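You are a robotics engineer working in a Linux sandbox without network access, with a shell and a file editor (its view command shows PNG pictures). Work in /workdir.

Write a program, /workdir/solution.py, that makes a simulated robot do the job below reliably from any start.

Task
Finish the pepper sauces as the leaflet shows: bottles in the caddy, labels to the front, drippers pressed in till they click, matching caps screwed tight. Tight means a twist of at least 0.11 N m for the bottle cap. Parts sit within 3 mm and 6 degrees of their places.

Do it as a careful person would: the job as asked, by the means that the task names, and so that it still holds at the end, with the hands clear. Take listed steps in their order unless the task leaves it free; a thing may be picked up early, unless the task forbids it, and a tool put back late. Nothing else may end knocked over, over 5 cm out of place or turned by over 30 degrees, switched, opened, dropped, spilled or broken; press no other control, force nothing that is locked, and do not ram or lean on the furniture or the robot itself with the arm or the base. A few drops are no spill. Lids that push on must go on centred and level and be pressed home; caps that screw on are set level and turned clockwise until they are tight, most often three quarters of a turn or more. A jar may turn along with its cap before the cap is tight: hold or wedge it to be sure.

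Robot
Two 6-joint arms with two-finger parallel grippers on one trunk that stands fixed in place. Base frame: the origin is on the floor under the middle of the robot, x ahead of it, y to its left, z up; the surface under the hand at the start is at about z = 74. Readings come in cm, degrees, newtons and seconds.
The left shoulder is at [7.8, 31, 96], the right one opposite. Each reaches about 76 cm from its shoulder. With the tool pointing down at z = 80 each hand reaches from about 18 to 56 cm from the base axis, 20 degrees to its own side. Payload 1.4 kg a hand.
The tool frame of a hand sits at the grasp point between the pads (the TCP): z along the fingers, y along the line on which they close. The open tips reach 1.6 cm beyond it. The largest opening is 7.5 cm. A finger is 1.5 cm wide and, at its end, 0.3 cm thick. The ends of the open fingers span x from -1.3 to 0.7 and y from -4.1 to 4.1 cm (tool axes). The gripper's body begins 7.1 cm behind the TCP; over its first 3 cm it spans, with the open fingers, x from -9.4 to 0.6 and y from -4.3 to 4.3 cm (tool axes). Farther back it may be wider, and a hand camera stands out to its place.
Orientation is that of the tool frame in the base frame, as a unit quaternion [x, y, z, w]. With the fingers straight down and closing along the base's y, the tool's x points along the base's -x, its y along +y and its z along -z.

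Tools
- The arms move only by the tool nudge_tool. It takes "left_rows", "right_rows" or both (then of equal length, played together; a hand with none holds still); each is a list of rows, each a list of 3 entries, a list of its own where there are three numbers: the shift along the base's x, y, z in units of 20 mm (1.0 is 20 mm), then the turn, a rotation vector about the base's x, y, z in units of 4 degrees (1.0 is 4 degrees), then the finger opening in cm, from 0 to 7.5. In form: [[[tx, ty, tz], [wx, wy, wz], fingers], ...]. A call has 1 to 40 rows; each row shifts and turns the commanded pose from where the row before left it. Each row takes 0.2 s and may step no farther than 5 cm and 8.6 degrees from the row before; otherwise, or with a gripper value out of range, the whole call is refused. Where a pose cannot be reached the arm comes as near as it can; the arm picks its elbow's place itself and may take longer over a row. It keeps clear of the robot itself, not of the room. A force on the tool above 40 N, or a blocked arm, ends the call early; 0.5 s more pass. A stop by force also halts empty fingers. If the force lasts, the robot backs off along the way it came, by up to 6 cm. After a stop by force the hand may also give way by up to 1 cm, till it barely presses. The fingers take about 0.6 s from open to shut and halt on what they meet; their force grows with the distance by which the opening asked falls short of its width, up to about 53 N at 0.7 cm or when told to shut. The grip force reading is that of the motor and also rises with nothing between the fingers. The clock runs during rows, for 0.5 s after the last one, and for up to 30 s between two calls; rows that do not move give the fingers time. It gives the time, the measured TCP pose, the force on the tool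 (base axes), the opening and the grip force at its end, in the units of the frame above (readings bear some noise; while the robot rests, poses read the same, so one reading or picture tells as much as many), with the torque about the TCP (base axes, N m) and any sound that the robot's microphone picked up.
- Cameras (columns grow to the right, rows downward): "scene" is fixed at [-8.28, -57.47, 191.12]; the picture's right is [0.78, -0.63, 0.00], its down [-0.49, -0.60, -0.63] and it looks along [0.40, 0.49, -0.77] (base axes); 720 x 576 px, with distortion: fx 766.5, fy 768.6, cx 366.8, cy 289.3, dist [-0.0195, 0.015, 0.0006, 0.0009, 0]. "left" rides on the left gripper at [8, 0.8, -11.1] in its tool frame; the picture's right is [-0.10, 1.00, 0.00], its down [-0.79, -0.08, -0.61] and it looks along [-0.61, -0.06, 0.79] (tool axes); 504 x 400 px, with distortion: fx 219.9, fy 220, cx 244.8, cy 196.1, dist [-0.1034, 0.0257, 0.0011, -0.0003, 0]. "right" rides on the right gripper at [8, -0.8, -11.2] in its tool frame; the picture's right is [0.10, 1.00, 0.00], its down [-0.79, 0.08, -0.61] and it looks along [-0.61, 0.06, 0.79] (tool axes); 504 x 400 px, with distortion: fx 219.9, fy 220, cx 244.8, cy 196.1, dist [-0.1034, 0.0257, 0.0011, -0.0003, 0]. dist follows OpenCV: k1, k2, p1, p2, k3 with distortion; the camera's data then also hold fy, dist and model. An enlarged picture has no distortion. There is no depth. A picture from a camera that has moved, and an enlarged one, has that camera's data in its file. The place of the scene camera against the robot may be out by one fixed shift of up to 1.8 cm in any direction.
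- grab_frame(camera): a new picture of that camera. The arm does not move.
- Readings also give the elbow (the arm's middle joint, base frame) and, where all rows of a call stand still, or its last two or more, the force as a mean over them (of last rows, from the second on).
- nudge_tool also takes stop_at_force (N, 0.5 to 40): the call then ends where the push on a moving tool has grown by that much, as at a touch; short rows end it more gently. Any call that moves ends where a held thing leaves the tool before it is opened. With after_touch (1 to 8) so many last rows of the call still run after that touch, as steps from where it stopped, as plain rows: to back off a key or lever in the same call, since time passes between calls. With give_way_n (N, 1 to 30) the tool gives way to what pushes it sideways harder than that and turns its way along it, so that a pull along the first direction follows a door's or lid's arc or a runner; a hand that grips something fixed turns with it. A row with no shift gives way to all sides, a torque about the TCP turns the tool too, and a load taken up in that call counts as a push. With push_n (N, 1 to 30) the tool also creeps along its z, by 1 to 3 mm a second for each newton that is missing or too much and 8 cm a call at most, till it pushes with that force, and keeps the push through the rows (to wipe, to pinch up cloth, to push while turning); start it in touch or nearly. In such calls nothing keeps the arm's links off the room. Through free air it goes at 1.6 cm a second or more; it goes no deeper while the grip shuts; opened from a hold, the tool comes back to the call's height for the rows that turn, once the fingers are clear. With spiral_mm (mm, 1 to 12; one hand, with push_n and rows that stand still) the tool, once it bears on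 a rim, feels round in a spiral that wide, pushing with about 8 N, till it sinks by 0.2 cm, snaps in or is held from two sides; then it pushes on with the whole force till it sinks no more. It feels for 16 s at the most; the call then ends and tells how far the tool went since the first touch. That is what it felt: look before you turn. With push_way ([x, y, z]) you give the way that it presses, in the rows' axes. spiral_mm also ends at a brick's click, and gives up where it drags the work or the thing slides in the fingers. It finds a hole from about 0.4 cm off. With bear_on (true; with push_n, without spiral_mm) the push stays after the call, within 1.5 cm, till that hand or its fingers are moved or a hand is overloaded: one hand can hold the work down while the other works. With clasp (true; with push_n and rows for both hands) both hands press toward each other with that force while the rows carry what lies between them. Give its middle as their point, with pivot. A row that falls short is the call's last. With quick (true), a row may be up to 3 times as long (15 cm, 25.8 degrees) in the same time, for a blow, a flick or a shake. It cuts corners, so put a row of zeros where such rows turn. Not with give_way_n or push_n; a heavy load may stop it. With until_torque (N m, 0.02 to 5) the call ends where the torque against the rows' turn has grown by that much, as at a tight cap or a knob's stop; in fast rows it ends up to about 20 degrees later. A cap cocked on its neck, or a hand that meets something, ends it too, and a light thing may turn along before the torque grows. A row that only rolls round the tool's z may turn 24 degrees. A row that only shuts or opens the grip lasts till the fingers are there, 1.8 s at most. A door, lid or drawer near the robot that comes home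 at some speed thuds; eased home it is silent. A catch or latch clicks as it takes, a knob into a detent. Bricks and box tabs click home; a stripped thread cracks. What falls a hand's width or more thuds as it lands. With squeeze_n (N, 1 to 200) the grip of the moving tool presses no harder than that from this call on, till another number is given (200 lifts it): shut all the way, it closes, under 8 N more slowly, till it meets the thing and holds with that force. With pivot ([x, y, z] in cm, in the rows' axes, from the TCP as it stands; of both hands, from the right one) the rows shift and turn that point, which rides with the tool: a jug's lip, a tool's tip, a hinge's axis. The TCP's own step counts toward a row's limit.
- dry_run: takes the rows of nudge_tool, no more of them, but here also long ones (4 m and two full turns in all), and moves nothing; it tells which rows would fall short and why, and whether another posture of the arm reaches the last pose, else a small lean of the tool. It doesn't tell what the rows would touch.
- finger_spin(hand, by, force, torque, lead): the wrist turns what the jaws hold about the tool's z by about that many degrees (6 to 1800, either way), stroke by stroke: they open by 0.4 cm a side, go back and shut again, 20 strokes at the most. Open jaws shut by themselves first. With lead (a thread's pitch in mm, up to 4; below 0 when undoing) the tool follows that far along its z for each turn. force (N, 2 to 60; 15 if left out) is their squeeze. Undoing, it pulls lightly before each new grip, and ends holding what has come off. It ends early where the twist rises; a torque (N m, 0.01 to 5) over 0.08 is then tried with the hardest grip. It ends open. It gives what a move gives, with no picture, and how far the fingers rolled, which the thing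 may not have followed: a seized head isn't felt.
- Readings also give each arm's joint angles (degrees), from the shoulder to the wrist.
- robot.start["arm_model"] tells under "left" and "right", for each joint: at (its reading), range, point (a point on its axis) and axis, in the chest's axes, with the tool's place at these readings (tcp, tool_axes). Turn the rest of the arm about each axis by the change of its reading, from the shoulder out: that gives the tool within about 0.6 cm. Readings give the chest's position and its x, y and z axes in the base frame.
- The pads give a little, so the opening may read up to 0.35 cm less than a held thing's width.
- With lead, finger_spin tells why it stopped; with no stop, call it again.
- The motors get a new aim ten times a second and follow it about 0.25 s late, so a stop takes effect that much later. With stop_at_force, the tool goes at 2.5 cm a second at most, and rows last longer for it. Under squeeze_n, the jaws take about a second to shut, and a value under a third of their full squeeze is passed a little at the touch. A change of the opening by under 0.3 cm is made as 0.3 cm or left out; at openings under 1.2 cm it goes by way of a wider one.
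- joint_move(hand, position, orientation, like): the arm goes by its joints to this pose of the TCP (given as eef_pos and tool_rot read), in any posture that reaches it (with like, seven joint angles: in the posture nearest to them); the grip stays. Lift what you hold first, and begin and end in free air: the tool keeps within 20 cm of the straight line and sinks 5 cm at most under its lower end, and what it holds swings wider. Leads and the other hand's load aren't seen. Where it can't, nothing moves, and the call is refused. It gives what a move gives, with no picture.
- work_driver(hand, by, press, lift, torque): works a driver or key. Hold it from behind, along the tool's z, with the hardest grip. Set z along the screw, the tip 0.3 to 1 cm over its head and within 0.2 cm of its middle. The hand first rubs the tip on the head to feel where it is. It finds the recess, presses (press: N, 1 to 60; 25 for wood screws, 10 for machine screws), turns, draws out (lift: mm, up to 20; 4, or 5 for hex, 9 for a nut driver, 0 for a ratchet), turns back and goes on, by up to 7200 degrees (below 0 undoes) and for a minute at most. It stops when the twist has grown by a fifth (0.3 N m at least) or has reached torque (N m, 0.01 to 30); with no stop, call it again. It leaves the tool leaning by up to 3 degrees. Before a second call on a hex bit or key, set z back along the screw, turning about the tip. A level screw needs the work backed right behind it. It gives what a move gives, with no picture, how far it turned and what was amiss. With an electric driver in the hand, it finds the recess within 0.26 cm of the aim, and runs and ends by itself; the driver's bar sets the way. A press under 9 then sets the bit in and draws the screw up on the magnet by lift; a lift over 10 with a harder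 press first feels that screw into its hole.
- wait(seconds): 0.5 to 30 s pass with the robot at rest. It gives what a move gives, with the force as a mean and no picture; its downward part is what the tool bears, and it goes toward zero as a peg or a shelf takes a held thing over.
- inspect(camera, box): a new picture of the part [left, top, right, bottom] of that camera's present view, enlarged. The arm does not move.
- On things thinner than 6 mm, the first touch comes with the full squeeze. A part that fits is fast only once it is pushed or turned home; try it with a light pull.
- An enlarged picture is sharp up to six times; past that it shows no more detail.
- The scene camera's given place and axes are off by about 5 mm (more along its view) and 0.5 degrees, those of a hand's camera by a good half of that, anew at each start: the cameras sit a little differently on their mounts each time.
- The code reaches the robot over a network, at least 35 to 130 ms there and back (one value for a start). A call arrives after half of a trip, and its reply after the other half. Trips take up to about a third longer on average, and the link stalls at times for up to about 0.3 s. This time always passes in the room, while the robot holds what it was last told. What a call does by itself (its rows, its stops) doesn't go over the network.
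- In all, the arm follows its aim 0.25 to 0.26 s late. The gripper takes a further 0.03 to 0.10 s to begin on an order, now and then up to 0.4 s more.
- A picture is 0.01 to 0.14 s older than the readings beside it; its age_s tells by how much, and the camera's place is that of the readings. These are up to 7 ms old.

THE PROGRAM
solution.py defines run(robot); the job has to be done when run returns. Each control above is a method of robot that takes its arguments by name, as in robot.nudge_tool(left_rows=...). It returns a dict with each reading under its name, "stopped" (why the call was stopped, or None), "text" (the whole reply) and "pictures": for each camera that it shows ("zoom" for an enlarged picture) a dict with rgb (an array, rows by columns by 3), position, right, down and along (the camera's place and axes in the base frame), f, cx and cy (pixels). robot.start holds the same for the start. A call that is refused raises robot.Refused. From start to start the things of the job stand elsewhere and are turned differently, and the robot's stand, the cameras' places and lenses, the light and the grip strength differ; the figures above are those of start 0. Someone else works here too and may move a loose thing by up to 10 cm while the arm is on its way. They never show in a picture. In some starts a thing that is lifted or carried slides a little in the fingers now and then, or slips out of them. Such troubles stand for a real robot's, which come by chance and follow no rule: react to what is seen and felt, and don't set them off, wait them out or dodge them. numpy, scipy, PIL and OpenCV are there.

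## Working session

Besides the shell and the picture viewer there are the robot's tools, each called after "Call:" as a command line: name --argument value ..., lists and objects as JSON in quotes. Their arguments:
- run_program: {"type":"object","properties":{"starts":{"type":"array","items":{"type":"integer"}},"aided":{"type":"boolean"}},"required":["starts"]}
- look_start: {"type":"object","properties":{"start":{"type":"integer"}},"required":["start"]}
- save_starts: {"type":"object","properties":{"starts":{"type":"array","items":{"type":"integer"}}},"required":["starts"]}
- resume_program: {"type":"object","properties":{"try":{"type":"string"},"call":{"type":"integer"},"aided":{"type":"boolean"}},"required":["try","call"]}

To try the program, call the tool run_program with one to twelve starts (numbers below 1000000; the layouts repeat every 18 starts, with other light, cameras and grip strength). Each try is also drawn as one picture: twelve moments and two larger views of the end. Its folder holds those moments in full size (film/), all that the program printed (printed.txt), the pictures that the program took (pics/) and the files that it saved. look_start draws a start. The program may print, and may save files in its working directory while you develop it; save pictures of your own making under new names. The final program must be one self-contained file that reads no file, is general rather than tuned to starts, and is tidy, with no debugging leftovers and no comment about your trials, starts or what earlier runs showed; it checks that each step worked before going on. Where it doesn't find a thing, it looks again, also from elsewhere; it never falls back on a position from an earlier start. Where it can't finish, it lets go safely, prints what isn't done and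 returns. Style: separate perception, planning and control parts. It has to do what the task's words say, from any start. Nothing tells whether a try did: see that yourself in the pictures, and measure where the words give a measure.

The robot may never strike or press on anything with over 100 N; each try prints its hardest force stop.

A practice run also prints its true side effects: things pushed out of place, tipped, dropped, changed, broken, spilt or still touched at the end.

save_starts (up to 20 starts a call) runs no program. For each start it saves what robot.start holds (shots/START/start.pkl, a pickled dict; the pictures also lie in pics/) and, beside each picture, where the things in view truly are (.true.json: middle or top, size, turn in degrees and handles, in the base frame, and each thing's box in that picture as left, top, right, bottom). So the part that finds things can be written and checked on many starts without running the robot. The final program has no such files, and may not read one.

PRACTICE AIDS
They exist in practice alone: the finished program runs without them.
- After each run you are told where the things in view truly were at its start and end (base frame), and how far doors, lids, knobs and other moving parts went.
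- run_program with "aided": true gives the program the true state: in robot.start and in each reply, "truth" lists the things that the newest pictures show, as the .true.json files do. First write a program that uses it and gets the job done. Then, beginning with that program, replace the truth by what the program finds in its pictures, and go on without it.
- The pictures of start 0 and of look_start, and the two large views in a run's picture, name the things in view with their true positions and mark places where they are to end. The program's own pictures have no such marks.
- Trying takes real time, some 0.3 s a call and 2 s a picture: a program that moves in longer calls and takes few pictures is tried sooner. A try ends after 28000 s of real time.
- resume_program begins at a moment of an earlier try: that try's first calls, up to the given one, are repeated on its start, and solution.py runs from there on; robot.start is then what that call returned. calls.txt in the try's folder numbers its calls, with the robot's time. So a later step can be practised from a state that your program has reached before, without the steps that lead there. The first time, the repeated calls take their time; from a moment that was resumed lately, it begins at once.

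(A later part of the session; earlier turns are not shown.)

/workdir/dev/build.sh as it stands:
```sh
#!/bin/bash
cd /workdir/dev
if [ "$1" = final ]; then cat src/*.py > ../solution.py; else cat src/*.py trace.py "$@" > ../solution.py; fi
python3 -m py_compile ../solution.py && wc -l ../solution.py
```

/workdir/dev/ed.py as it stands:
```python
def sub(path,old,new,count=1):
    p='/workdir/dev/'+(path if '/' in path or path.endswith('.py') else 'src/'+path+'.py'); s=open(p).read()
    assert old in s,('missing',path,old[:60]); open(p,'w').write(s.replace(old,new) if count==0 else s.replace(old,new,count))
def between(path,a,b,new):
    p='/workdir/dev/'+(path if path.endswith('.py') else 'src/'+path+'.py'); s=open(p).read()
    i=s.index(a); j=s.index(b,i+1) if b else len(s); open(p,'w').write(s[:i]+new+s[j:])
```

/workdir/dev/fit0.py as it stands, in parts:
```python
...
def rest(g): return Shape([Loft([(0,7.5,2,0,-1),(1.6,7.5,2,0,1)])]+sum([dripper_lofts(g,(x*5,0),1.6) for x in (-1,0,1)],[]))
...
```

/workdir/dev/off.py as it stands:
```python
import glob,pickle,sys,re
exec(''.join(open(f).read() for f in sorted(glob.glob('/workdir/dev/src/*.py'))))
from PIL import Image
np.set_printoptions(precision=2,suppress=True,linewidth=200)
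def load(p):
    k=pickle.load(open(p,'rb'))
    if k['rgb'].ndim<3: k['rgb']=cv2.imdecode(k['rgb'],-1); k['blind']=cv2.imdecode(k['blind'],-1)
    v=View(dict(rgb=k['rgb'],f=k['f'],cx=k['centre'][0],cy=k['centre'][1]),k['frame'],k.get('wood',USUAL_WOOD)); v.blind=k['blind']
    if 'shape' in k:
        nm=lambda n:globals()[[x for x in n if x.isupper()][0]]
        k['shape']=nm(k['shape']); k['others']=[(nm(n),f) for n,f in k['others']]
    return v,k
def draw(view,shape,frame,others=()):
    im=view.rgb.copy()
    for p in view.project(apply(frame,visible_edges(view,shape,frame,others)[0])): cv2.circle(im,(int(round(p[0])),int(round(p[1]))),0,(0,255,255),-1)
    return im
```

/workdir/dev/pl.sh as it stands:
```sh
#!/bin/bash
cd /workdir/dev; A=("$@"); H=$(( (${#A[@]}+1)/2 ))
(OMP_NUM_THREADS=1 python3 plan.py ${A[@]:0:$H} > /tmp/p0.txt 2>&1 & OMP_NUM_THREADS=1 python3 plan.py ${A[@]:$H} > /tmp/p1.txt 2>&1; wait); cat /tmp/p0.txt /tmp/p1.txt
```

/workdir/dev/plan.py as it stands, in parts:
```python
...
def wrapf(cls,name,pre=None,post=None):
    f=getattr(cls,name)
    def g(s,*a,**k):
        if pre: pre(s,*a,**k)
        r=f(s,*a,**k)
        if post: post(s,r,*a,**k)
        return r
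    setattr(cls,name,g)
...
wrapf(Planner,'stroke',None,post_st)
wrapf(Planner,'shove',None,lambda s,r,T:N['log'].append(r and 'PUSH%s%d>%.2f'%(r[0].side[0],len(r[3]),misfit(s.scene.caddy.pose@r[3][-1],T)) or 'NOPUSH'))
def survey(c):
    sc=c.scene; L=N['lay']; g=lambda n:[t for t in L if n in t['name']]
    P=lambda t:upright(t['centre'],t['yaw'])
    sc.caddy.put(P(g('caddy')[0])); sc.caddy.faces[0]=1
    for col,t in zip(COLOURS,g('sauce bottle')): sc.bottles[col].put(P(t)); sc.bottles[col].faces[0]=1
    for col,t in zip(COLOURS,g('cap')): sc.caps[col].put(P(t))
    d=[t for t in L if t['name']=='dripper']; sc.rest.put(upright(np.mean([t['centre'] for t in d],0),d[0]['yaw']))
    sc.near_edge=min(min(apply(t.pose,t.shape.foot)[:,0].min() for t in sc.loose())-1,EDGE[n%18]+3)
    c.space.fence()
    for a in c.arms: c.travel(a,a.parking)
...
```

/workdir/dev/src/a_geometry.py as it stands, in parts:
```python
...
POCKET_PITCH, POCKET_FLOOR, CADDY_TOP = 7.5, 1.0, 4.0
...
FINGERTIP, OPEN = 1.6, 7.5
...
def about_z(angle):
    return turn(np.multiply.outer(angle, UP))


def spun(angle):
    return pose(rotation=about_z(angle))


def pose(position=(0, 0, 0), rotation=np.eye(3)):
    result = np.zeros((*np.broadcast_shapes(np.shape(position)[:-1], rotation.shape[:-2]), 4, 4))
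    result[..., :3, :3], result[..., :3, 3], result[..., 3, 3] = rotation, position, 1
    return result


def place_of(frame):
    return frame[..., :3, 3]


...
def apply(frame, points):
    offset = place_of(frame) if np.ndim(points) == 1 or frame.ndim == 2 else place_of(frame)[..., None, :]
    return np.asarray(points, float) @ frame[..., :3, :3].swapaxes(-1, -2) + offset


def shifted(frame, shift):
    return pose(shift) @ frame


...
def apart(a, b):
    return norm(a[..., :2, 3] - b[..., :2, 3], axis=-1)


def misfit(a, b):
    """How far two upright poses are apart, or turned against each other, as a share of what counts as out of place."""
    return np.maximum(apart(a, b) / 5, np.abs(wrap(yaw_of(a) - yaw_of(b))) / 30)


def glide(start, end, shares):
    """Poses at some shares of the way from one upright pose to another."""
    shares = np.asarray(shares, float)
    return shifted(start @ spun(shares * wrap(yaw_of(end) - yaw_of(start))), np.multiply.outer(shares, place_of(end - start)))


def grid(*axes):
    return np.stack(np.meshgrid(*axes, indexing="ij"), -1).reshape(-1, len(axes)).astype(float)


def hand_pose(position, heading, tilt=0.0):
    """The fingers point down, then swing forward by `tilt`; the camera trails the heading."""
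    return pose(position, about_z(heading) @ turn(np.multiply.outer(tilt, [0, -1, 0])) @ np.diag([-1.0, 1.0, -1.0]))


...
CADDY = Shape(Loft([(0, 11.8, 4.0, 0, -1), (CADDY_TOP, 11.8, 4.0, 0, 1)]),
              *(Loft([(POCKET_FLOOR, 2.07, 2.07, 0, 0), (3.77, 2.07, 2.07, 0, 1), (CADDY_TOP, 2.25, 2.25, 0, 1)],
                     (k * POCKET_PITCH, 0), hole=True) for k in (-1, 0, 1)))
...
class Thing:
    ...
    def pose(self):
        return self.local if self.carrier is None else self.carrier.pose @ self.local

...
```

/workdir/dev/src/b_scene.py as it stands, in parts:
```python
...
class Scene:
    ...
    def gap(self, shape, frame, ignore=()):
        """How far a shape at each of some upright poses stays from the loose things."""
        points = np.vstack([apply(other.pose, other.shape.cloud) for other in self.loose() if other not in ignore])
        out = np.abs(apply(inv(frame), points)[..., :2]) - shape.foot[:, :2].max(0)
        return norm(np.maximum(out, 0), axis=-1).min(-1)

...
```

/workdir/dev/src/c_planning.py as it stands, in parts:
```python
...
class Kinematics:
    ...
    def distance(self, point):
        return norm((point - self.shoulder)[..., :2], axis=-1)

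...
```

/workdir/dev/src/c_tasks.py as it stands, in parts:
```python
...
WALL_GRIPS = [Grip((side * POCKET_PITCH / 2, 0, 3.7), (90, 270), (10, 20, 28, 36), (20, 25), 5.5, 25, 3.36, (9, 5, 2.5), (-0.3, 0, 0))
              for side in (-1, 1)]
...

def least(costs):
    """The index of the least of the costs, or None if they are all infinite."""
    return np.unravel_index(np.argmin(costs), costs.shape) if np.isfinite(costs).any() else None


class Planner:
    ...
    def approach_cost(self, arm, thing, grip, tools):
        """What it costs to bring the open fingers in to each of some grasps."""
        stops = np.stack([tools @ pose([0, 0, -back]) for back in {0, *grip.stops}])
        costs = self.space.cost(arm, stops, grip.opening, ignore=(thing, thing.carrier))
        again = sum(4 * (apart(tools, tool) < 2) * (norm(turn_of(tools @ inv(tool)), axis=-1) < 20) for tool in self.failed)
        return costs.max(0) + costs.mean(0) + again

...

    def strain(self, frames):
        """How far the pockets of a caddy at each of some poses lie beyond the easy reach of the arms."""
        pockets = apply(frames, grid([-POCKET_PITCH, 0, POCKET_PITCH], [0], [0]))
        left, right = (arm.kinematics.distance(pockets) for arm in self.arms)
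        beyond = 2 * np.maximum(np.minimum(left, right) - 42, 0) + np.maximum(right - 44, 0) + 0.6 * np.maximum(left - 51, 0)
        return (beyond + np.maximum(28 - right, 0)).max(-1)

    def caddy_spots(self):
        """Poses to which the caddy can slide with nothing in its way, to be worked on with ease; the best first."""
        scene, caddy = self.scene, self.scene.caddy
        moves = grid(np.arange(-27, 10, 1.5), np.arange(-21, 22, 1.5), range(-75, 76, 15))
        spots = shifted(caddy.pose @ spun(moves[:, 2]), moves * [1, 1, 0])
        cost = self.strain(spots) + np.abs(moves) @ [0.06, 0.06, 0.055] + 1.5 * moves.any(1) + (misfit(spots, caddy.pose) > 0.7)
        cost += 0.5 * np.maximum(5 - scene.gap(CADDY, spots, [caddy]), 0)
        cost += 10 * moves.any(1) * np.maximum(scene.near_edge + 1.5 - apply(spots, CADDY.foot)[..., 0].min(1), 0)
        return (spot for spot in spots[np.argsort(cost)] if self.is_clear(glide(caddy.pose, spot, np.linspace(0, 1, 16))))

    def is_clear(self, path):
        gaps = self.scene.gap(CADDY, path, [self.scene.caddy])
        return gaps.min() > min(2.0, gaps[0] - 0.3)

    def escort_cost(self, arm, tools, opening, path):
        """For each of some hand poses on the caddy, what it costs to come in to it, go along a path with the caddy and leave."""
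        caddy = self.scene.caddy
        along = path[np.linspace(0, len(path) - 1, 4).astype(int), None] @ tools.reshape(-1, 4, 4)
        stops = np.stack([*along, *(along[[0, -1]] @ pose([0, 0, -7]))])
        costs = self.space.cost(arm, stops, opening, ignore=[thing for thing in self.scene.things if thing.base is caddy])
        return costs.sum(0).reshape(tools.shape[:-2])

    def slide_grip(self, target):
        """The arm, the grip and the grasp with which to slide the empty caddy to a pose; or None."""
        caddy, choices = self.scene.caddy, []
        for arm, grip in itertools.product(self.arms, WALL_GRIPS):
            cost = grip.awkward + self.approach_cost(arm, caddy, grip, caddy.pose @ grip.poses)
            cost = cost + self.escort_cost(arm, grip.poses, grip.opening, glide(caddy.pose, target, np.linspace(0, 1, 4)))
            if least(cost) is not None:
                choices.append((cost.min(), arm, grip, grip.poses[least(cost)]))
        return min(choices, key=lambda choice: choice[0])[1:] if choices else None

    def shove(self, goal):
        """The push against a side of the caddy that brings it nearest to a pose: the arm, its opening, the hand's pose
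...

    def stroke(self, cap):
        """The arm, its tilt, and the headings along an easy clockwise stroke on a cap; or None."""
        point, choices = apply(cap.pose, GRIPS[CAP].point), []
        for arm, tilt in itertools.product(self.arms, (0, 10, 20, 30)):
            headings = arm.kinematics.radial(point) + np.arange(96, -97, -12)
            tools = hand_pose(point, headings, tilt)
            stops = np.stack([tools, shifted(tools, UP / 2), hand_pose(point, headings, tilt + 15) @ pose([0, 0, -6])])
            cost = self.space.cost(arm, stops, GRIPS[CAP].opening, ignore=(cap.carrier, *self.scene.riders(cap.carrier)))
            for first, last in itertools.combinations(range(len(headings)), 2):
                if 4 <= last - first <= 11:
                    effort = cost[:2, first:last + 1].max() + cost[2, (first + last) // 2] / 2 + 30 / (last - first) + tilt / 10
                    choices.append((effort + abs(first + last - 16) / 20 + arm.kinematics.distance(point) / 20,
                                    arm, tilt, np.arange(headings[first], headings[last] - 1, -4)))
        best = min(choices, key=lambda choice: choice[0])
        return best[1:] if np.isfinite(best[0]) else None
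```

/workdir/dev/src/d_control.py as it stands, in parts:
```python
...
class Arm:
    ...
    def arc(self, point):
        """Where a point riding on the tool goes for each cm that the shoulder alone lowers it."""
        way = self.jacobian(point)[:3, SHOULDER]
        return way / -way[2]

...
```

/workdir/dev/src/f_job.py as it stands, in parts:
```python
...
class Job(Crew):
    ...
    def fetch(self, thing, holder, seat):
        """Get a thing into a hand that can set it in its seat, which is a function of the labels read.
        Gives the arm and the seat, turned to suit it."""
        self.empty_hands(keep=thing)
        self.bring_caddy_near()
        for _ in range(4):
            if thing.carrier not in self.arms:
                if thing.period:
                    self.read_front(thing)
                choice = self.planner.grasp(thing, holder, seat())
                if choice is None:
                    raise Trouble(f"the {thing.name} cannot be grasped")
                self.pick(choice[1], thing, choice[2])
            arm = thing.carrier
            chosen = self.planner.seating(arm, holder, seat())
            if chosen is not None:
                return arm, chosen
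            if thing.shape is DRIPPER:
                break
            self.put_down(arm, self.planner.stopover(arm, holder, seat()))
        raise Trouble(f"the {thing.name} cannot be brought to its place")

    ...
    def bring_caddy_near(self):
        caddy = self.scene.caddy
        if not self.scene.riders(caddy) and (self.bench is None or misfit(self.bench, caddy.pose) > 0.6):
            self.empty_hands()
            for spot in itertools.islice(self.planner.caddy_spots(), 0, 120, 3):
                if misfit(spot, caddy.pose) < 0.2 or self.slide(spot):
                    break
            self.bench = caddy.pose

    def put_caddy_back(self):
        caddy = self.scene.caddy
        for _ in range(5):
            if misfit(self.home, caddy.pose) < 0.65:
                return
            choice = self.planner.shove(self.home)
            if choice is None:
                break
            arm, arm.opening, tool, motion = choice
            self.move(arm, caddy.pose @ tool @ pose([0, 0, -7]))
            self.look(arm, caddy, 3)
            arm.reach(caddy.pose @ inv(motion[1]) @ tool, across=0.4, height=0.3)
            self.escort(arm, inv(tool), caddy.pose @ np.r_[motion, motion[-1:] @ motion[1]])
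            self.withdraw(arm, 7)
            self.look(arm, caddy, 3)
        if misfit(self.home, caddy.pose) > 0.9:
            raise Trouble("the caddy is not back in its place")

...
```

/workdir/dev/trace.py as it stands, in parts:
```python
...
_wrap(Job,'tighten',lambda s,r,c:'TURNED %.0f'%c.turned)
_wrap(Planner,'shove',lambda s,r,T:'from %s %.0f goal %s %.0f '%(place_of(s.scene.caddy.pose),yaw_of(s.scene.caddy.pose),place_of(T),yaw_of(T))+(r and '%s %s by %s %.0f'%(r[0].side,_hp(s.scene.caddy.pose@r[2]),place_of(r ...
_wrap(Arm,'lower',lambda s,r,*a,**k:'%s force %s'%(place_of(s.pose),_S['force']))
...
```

```bash
cd /workdir/dev; cat > /tmp/e3.py <<'E'
exec(open('/workdir/dev/ed.py').read())
between('c_tasks','    def strain(self','    def stroke(self','''    def strain(self, frames):
        """How far the pockets of a caddy at each of some poses lie beyond the easy reach of the arms:
        of the nearer one, of the one on the drippers' side, and of the other."""
        pockets = apply(frames, grid([-POCKET_PITCH, 0, POCKET_PITCH], [0], [0]))
        main, other = (arm.kinematics.distance(pockets)
                       for arm in sorted(self.arms, key=lambda arm: arm.kinematics.distance(place_of(self.scene.rest.pose))))
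        beyond = np.stack([(np.minimum(main, other) - 42) / 4, (main - 45) / 4, (other - 52) / 6, (28 - main) / 3])
        return (np.maximum(beyond, 0) ** 2).sum(0).max(-1)

    def caddy_spots(self):
        """Poses to which the caddy can slide, to be worked on with ease, and from which it can be pushed back; the best first."""
        scene, caddy = self.scene, self.scene.caddy
        moves = grid(np.arange(-21, 7, 1.5), np.arange(-18, 19, 1.5), range(-70, 71, 10))
        spots = shifted(caddy.pose @ spun(moves[:, 2]), moves * [1, 1, 0])
        astray = misfit(spots, caddy.pose) > 0.65
        cost = self.strain(spots) + np.abs(moves) @ [0.06, 0.06, 0.03] + 1.5 * moves.any(1) + 2 * astray
        cost += 0.5 * np.maximum(5 - scene.gap(CADDY, spots, [caddy]), 0)
        cost += 10 * moves.any(1) * np.maximum(scene.near_edge + 1.5 - apply(spots, CADDY.foot)[..., 0].min(1), 0)
        parts = [thing for thing in scene.things if thing is not scene.rest]
        for index in np.argsort(cost):
            if self.is_clear(glide(caddy.pose, spots[index], np.linspace(0, 1, 16)), [caddy]):
                if not astray[index] or self.shove(spots[index], caddy.pose, 0.45, parts):
                    yield spots[index]

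    def is_clear(self, path, ignore):
        gaps = self.scene.gap(CADDY, path, ignore)
        return gaps.min() > min(2.0, gaps[0] - 0.3)

    def escort_cost(self, arm, tools, opening, path, ignore):
        """For each of some hand poses on the caddy, what it costs to come in to it, go along a path with the caddy and leave."""
        along = path[np.linspace(0, len(path) - 1, 4).astype(int), None] @ tools.reshape(-1, 4, 4)
        stops = np.stack([*along, *(along[[0, -1]] @ pose([0, 0, -7]))])
        return self.space.cost(arm, stops, opening, ignore=ignore).sum(0).reshape(tools.shape[:-2])

    def slide_grip(self, target):
        """The arm, the grip and the grasp with which to slide the empty caddy to a pose; or None."""
        caddy, choices = self.scene.caddy, []
        for arm, grip in itertools.product(self.arms, WALL_GRIPS):
            cost = grip.awkward + self.approach_cost(arm, caddy, grip, caddy.pose @ grip.poses)
            cost = cost + self.escort_cost(arm, grip.poses, grip.opening, glide(caddy.pose, target, np.linspace(0, 1, 4)), [caddy])
            if least(cost) is not None:
                choices.append((cost.min(), arm, grip, grip.poses[least(cost)]))
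        return min(choices, key=lambda choice: choice[0])[1:] if choices else None

    def shove(self, start, goal, tolerance, ignore):
        """The push that takes the caddy from one pose to within a misfit of another: the arm, its opening,
        the hand's pose on the caddy, and the caddy's motion; or None."""
        left = misfit(start @ ARCS, goal)
        cost = np.where(left < tolerance, left + apart(start @ ARCS, goal) / 10 + np.abs(PUSHES[:, 1:2]) / 150, np.inf)
        for way in np.argsort(cost.min(1))[:min(np.isfinite(cost).any(1).sum(), 12)]:
            side, motion = PUSHES[way, 0], ARCS[way, :max(cost[way].argmin(), 1) + 1]
            depth, opening = (CADDY.foot[:, 1].max(), 7.0) if side % 180 else (CADDY.foot[:, 0].max(), 5.0)
            feet = apply(start @ motion, CADDY.foot)[..., 0].min(1)
            if self.is_clear(start @ motion, ignore) and feet.min() > min(self.scene.near_edge + 1, feet[0] - 0.2):
                tools = spun(side) @ hand_pose([-depth, 0, 2.3], 0, np.array([41, 46, 51])) @ pose([0.35, 0, -FINGERTIP])
                costs = np.array([self.escort_cost(arm, tools, opening, start @ motion, ignore) for arm in self.arms])
                if least(costs) is not None:
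                    return self.arms[least(costs)[0]], opening, tools[least(costs)[1]], motion
        return None

''')
sub('c_tasks','''

def least(costs):''','''
# Two fingertips against a side of the caddy, too low to tip it, steer it along a gentle arc. A push is given
# by the way that the fingers face, the slant of the motion from that, and the turn for each cm.
PUSHES = np.vstack([grid((90, 270), range(-24, 25, 8), np.arange(-3.5, 4, 0.5)), grid((0, 180), (-8, 0, 8), [0])])
ARCS = np.stack([np.linalg.matrix_power(pose(about_z(PUSHES[:, 0] + PUSHES[:, 1])[..., 0], about_z(PUSHES[:, 2])), length)
                 for length in range(24)], 1)


def least(costs):''')
between('f_job','''            if misfit(self.home, caddy.pose) < 0.65''','''            if choice is None:
                break''','''            left, cargo = misfit(self.home, caddy.pose), [thing for thing in self.scene.things if thing.base is caddy]
            choice = self.planner.shove(caddy.pose, self.home, left - 0.2, cargo) if left > 0.75 else None
''')
sub('f_job','itertools.islice(self.planner.caddy_spots(), 0, 120, 3)','itertools.islice(self.planner.caddy_spots(), 40)')
sub('plan.py',"""wrapf(Planner,'shove',None,lambda s,r,T:N['log'].append(r and""","""wrapf(Planner,'shove',None,lambda s,r,A,T,tol,ig:tol==0.45 or N['log'].append(r and""")
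sub('trace.py',"lambda s,r,T:'from %s","lambda s,r,A,T,tol,ig:tol!=0.45 and 'from %s")
sub('plan.py',"    sc.near_edge=","    N['log'].append('s%.1f'%c.planner.strain(sc.caddy.pose)); sc.near_edge=")
E
python3 /tmp/e3.py && ./build.sh && time ./pl.sh 0 1 2 3 4 5 6 7 8 9 10 11 12 13 14 15 16 17
```

```text
2040 ../solution.py
0 FAIL 1 17s s44.1|Lc t20 w-30 r55|SLIDE>43,4,-93 s7.5|Lrb t15 w50 r33|Lyb t25 w-5 r50|Lgb t25 w9 r56|Rd t24|Rd t18|Rd t0|Rgc t30 w-85 r46|l132t0|Ryc t20 w-86 r50|l132t10|Rrc t40 w-12 r63|r132t10|NOPUSH*6 ['the caddy is not back in its place']
1 OK 17s s19.4|Rc t20 w-18 r56|SLIDE>43,-6,-77 s1.0|Lyb t15 w41 r43|Lrb t35 w23 r48|Lgb t25 w-45 r55|Rd t0*2|Rd t30|Rrc t10 w29 r49|r132t0|Rgc t30 w-43 r58|l132t10|Ryc t40 w2 r62|r132t0|PUSHl14>0.10 []
2 FAIL 9 43s s6.1|Lc t20 w40 r44|SLIDE>44,0,-72 s3.4|Rrb t25 w54 r52|Lyb t15 w-17 r31|Lyb t15 w73 r31|Lyb t35 w-17 r31|Lyb t35 w73 r31|Lyb t7 w-17 r31|Lyb t15 w73 r31|Lgb t15 w-6 r49|Lgb t35 w-6 r49|Lgb t7 w-96 r49|Lgb t7 w-6 r49|Lgb t35 w-6 r49|Lgb t7 w-96 r49|Lyb t35 w-17 r31|Lyb t35 w73 r31|Lyb t7 w-17 r31|Lyb t15 w73 r31|Lyb t35 w-17 r31|Lyb t35 w73 r31|Lgb t7 w-6 r49|Lgb t35 w-6 r49|Lgb t7 w-96 r49|Lgb t7 w-6 r49|Lgb t35 w-6 r49|Lgb t15 w84 r49 ['the right arm has no clear way']
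3 OK 18s s6.7|Lc t20 w44 r37|SLIDE>40,5,-66 s2.9|Lrb t15 w-64 r28|Lyb t7 w-72 r37|Lgb t15 w-102 r43|Ld t18|Rd t12|Rd t0|Rrc t10 w48 r43|r132t10|Rgc t30 w-2 r46|l132t0|Ryc t30 w-0 r49|l132t0 []
4 OK 20s s0.2|Lyb t15 w96 r17|Lrb t15 w-32 r37|Lgb t25 w-69 r37|Ld t12|Rd t0*2|Rrc t0 w-107 r31|r132t0|Rgc t10 w-95 r32|l132t0|Ryc t30 w-13 r38|l132t0 []
5 OK 20s s35.0|Rc t20 w-52 r51|SLIDE>41,-3,-67 s0.3|Lyb t15 w21 r46|Rrb t45 w-56 r60|Lgb t25 w-54 r52|Ld t12|Rd t0*2|Rgc t10 w-98 r38|l132t0|Rrc t10 w-76 r50|r132t0|Ryc t30 w-8 r57|r132t0|PUSHl15>0.08 []
6 OK 21s s1.6|Lrb t15 w36 r24|Lyb t7 w-64 r32|Lgb t45 w-28 r45|Rd t18|Rd t0*2|Ryc t10 w81 r28|l132t0|Rrc t10 w-94 r33|r132t10|Rgc t30 w6 r35|l132t0 []
7 OK 17s s24.6|Lc t20 w-25 r53|SLIDE>41,1,62 s5.7|Lrb t15 w64 r36|Lgb t25 w13 r50|Lyb t15 w-13 r51|Rd t0|Ld t24|Rd t12|Rgc t10 w-97 r50|r132t0|Ryc t20 w-8 r54|l132t10|Rrc t30 w-11 r55|l132t0|PUSHl12>0.42 []
8 OK 18s s17.5|Rc t20 w-43 r51|SLIDE>43,-7,-71 s1.3|Rrb t15 w-25 r51|Lyb t15 w-15 r50|DOWN|Lyb t15 w87 r36|Lgb t15 w16 r52|Rd t0*3|Rgc t10 w-79 r45|r132t10|Ryc t10 w8 r51|r132t0|Rrc t30 w-1 r61|r132t0|PUSHl12>0.41 []
9 OK 16s s4.0|Rrb t15 w-59 r43|Lgb t15 w37 r39|Lyb t25 w-41 r49|Rd t0*2|Rd t12|Ryc t10 w6 r41|r132t10|Rgc t10 w-86 r42|r132t10|Rrc t30 w5 r48|r132t10 []
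10 OK 18s s3.1|Lrb t15 w-4 r34|Lyb t15 w-7 r36|Lgb t15 w-45 r45|Rd t0|Rd t18|Rd t0|Ryc t10 w-68 r40|l132t0|Rgc t20 w-87 r41|l132t0|Rrc t30 w-8 r51|r132t0 []
11 FAIL 1 19s s21.3|Rc t20 w-63 r53|SLIDE>43,-9,-94 s1.6|Rrb t15 w-20 r47|Lyb t25 w-36 r38|Lgb t15 w-34 r45|Rd t0|Rd t6|Rd t0|Rrc t10 w-12 r39|r132t0|Rgc t10 w4 r48|r132t10|Ryc t30 w-9 r54|r132t0|NOPUSH*6 ['the caddy is not back in its place']
12 OK 21s s12.0|Lc t20 w10 r53|SLIDE>44,-5,-87 s2.3|Rrb t15 w75 r48|Lgb t15 w-72 r44|Lyb t15 w70 r44|Rd t0*2|Rd t12|Ryc t10 w-8 r36|r132t10|Rgc t20 w-34 r40|l132t10|Rrc t10 w81 r44|r132t0|PUSHl6>0.47 []
13 OK 17s s4.3|Lc t20 w20 r41|SLIDE>39,-0,-95 s1.8|Lrb t15 w-60 r27|Lyb t7 w30 r39|Lgb t15 w-44 r40|Rd t0|Rd t18|Rd t0|Rgc t20 w-28 r38|l132t0|Rrc t10 w-97 r47|r132t0|Ryc t40 w19 r54|r132t0 []
14 OK 18s s14.8|Lc t20 w59 r43|SLIDE>40,3,-56 s1.4|Lrb t15 w-77 r33|Lyb t15 w-33 r35|Lgb t15 w-8 r53|Rd t12*2|Rd t0|Ryc t10 w-10 r53|l132t0|Rgc t20 w-68 r53|l132t0|Rrc t40 w-4 r64|r132t10|PUSHl11>0.17 []
15 OK 21s s4.1|Lgb t15 w-70 r28|Lrb t15 w-47 r36|Lyb t15 w-7 r39|Ld t0*3|Rgc t20 w-95 r34|l132t0|Lrc t20 w-31 r56|l132t10|Lyc t10 w-16 r49|l132t0 []
16 OK 22s s0.0|Lrb t15 w-56 r23|Lyb t15 w15 r38|DOWN|Lyb t15 w92 r29|Lgb t7 w-116 r41|Rd t0*3|Rrc t10 w-93 r32|r132t0|Rgc t30 w-1 r45|l132t0|Ryc t30 w-11 r46|r132t0 []
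17 OK 20s s5.3|Lc t20 w67 r50|SLIDE>44,-5,-72 s1.4|Rrb t25 w32 r56|Lyb t15 w33 r33|DOWN|Lyb t15 w31 r31|Lgb t15 w-59 r51|Rd t0*2|Rd t12|Ryc t10 w-28 r44|r132t10|Rrc t10 w-106 r49|r132t0|Rgc t30 w-4 r52|l132t10 []
real	3m10.766s
user	5m56.523s
sys	0m2.487s
```

```bash
cd /workdir/dev; ls; ls src; wc -l src/*; cat build.sh; cat pl.sh; cat lg.sh
```

```text
all.py
an10.py
an11.py
an12.py
an13.py
an14.py
an2.py
an3.py
an4.py
an5.py
an6.py
an7.py
an8.py
an9.py
build.sh
cad.pkl
cal.py
capon.py
col.py
dbg.py
e1.py
e10.py
e11.py
e12.py
e13.py
e14.py
e15.py
e16.py
e17.py
e2.py
e3.py
e4.py
e5.py
e6.py
e7.py
e8.py
e9.py
ed.py
edge.pkl
fing.py
fit0.py
g1.py
g2.py
geo.py
kin.py
lay.pkl
lay.py
lg.sh
mini.py
mos.py
off.py
pl.sh
plan.py
plat.py
reach.py
res.py
src
src_old1
src_old2
src_old3
src_old4
stats.py
t1.py
t_me.py
trace.py
xlib.py
a_geometry.py
b_perception.py
b_scene.py
c_planning.py
c_tasks.py
d_control.py
e_looking.py
f_job.py
   280 src/a_geometry.py
   309 src/b_perception.py
   162 src/b_scene.py
   165 src/c_planning.py
   211 src/c_tasks.py
   280 src/d_control.py
   165 src/e_looking.py
   367 src/f_job.py
  1939 total
#!/bin/bash
cd /workdir/dev
if [ "$1" = final ]; then cat src/*.py > ../solution.py; else cat src/*.py trace.py "$@" > ../solution.py; fi
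python3 -m py_compile ../solution.py && wc -l ../solution.py
#!/bin/bash
cd /workdir/dev; A=("$@"); H=$(( (${#A[@]}+1)/2 ))
(OMP_NUM_THREADS=1 python3 plan.py ${A[@]:0:$H} > /tmp/p0.txt 2>&1 & OMP_NUM_THREADS=1 python3 plan.py ${A[@]:$H} > /tmp/p1.txt 2>&1; wait); cat /tmp/p0.txt /tmp/p1.txt
#!/bin/bash
# key lines of a run's log
grep -v " examine \| close \|read_faces\| travel \|^\[[0-9]* [0-9]*s\] visit\| roll \| lower \|calibrate.*False" $1/log.txt | cut -c1-${2:-170}
```

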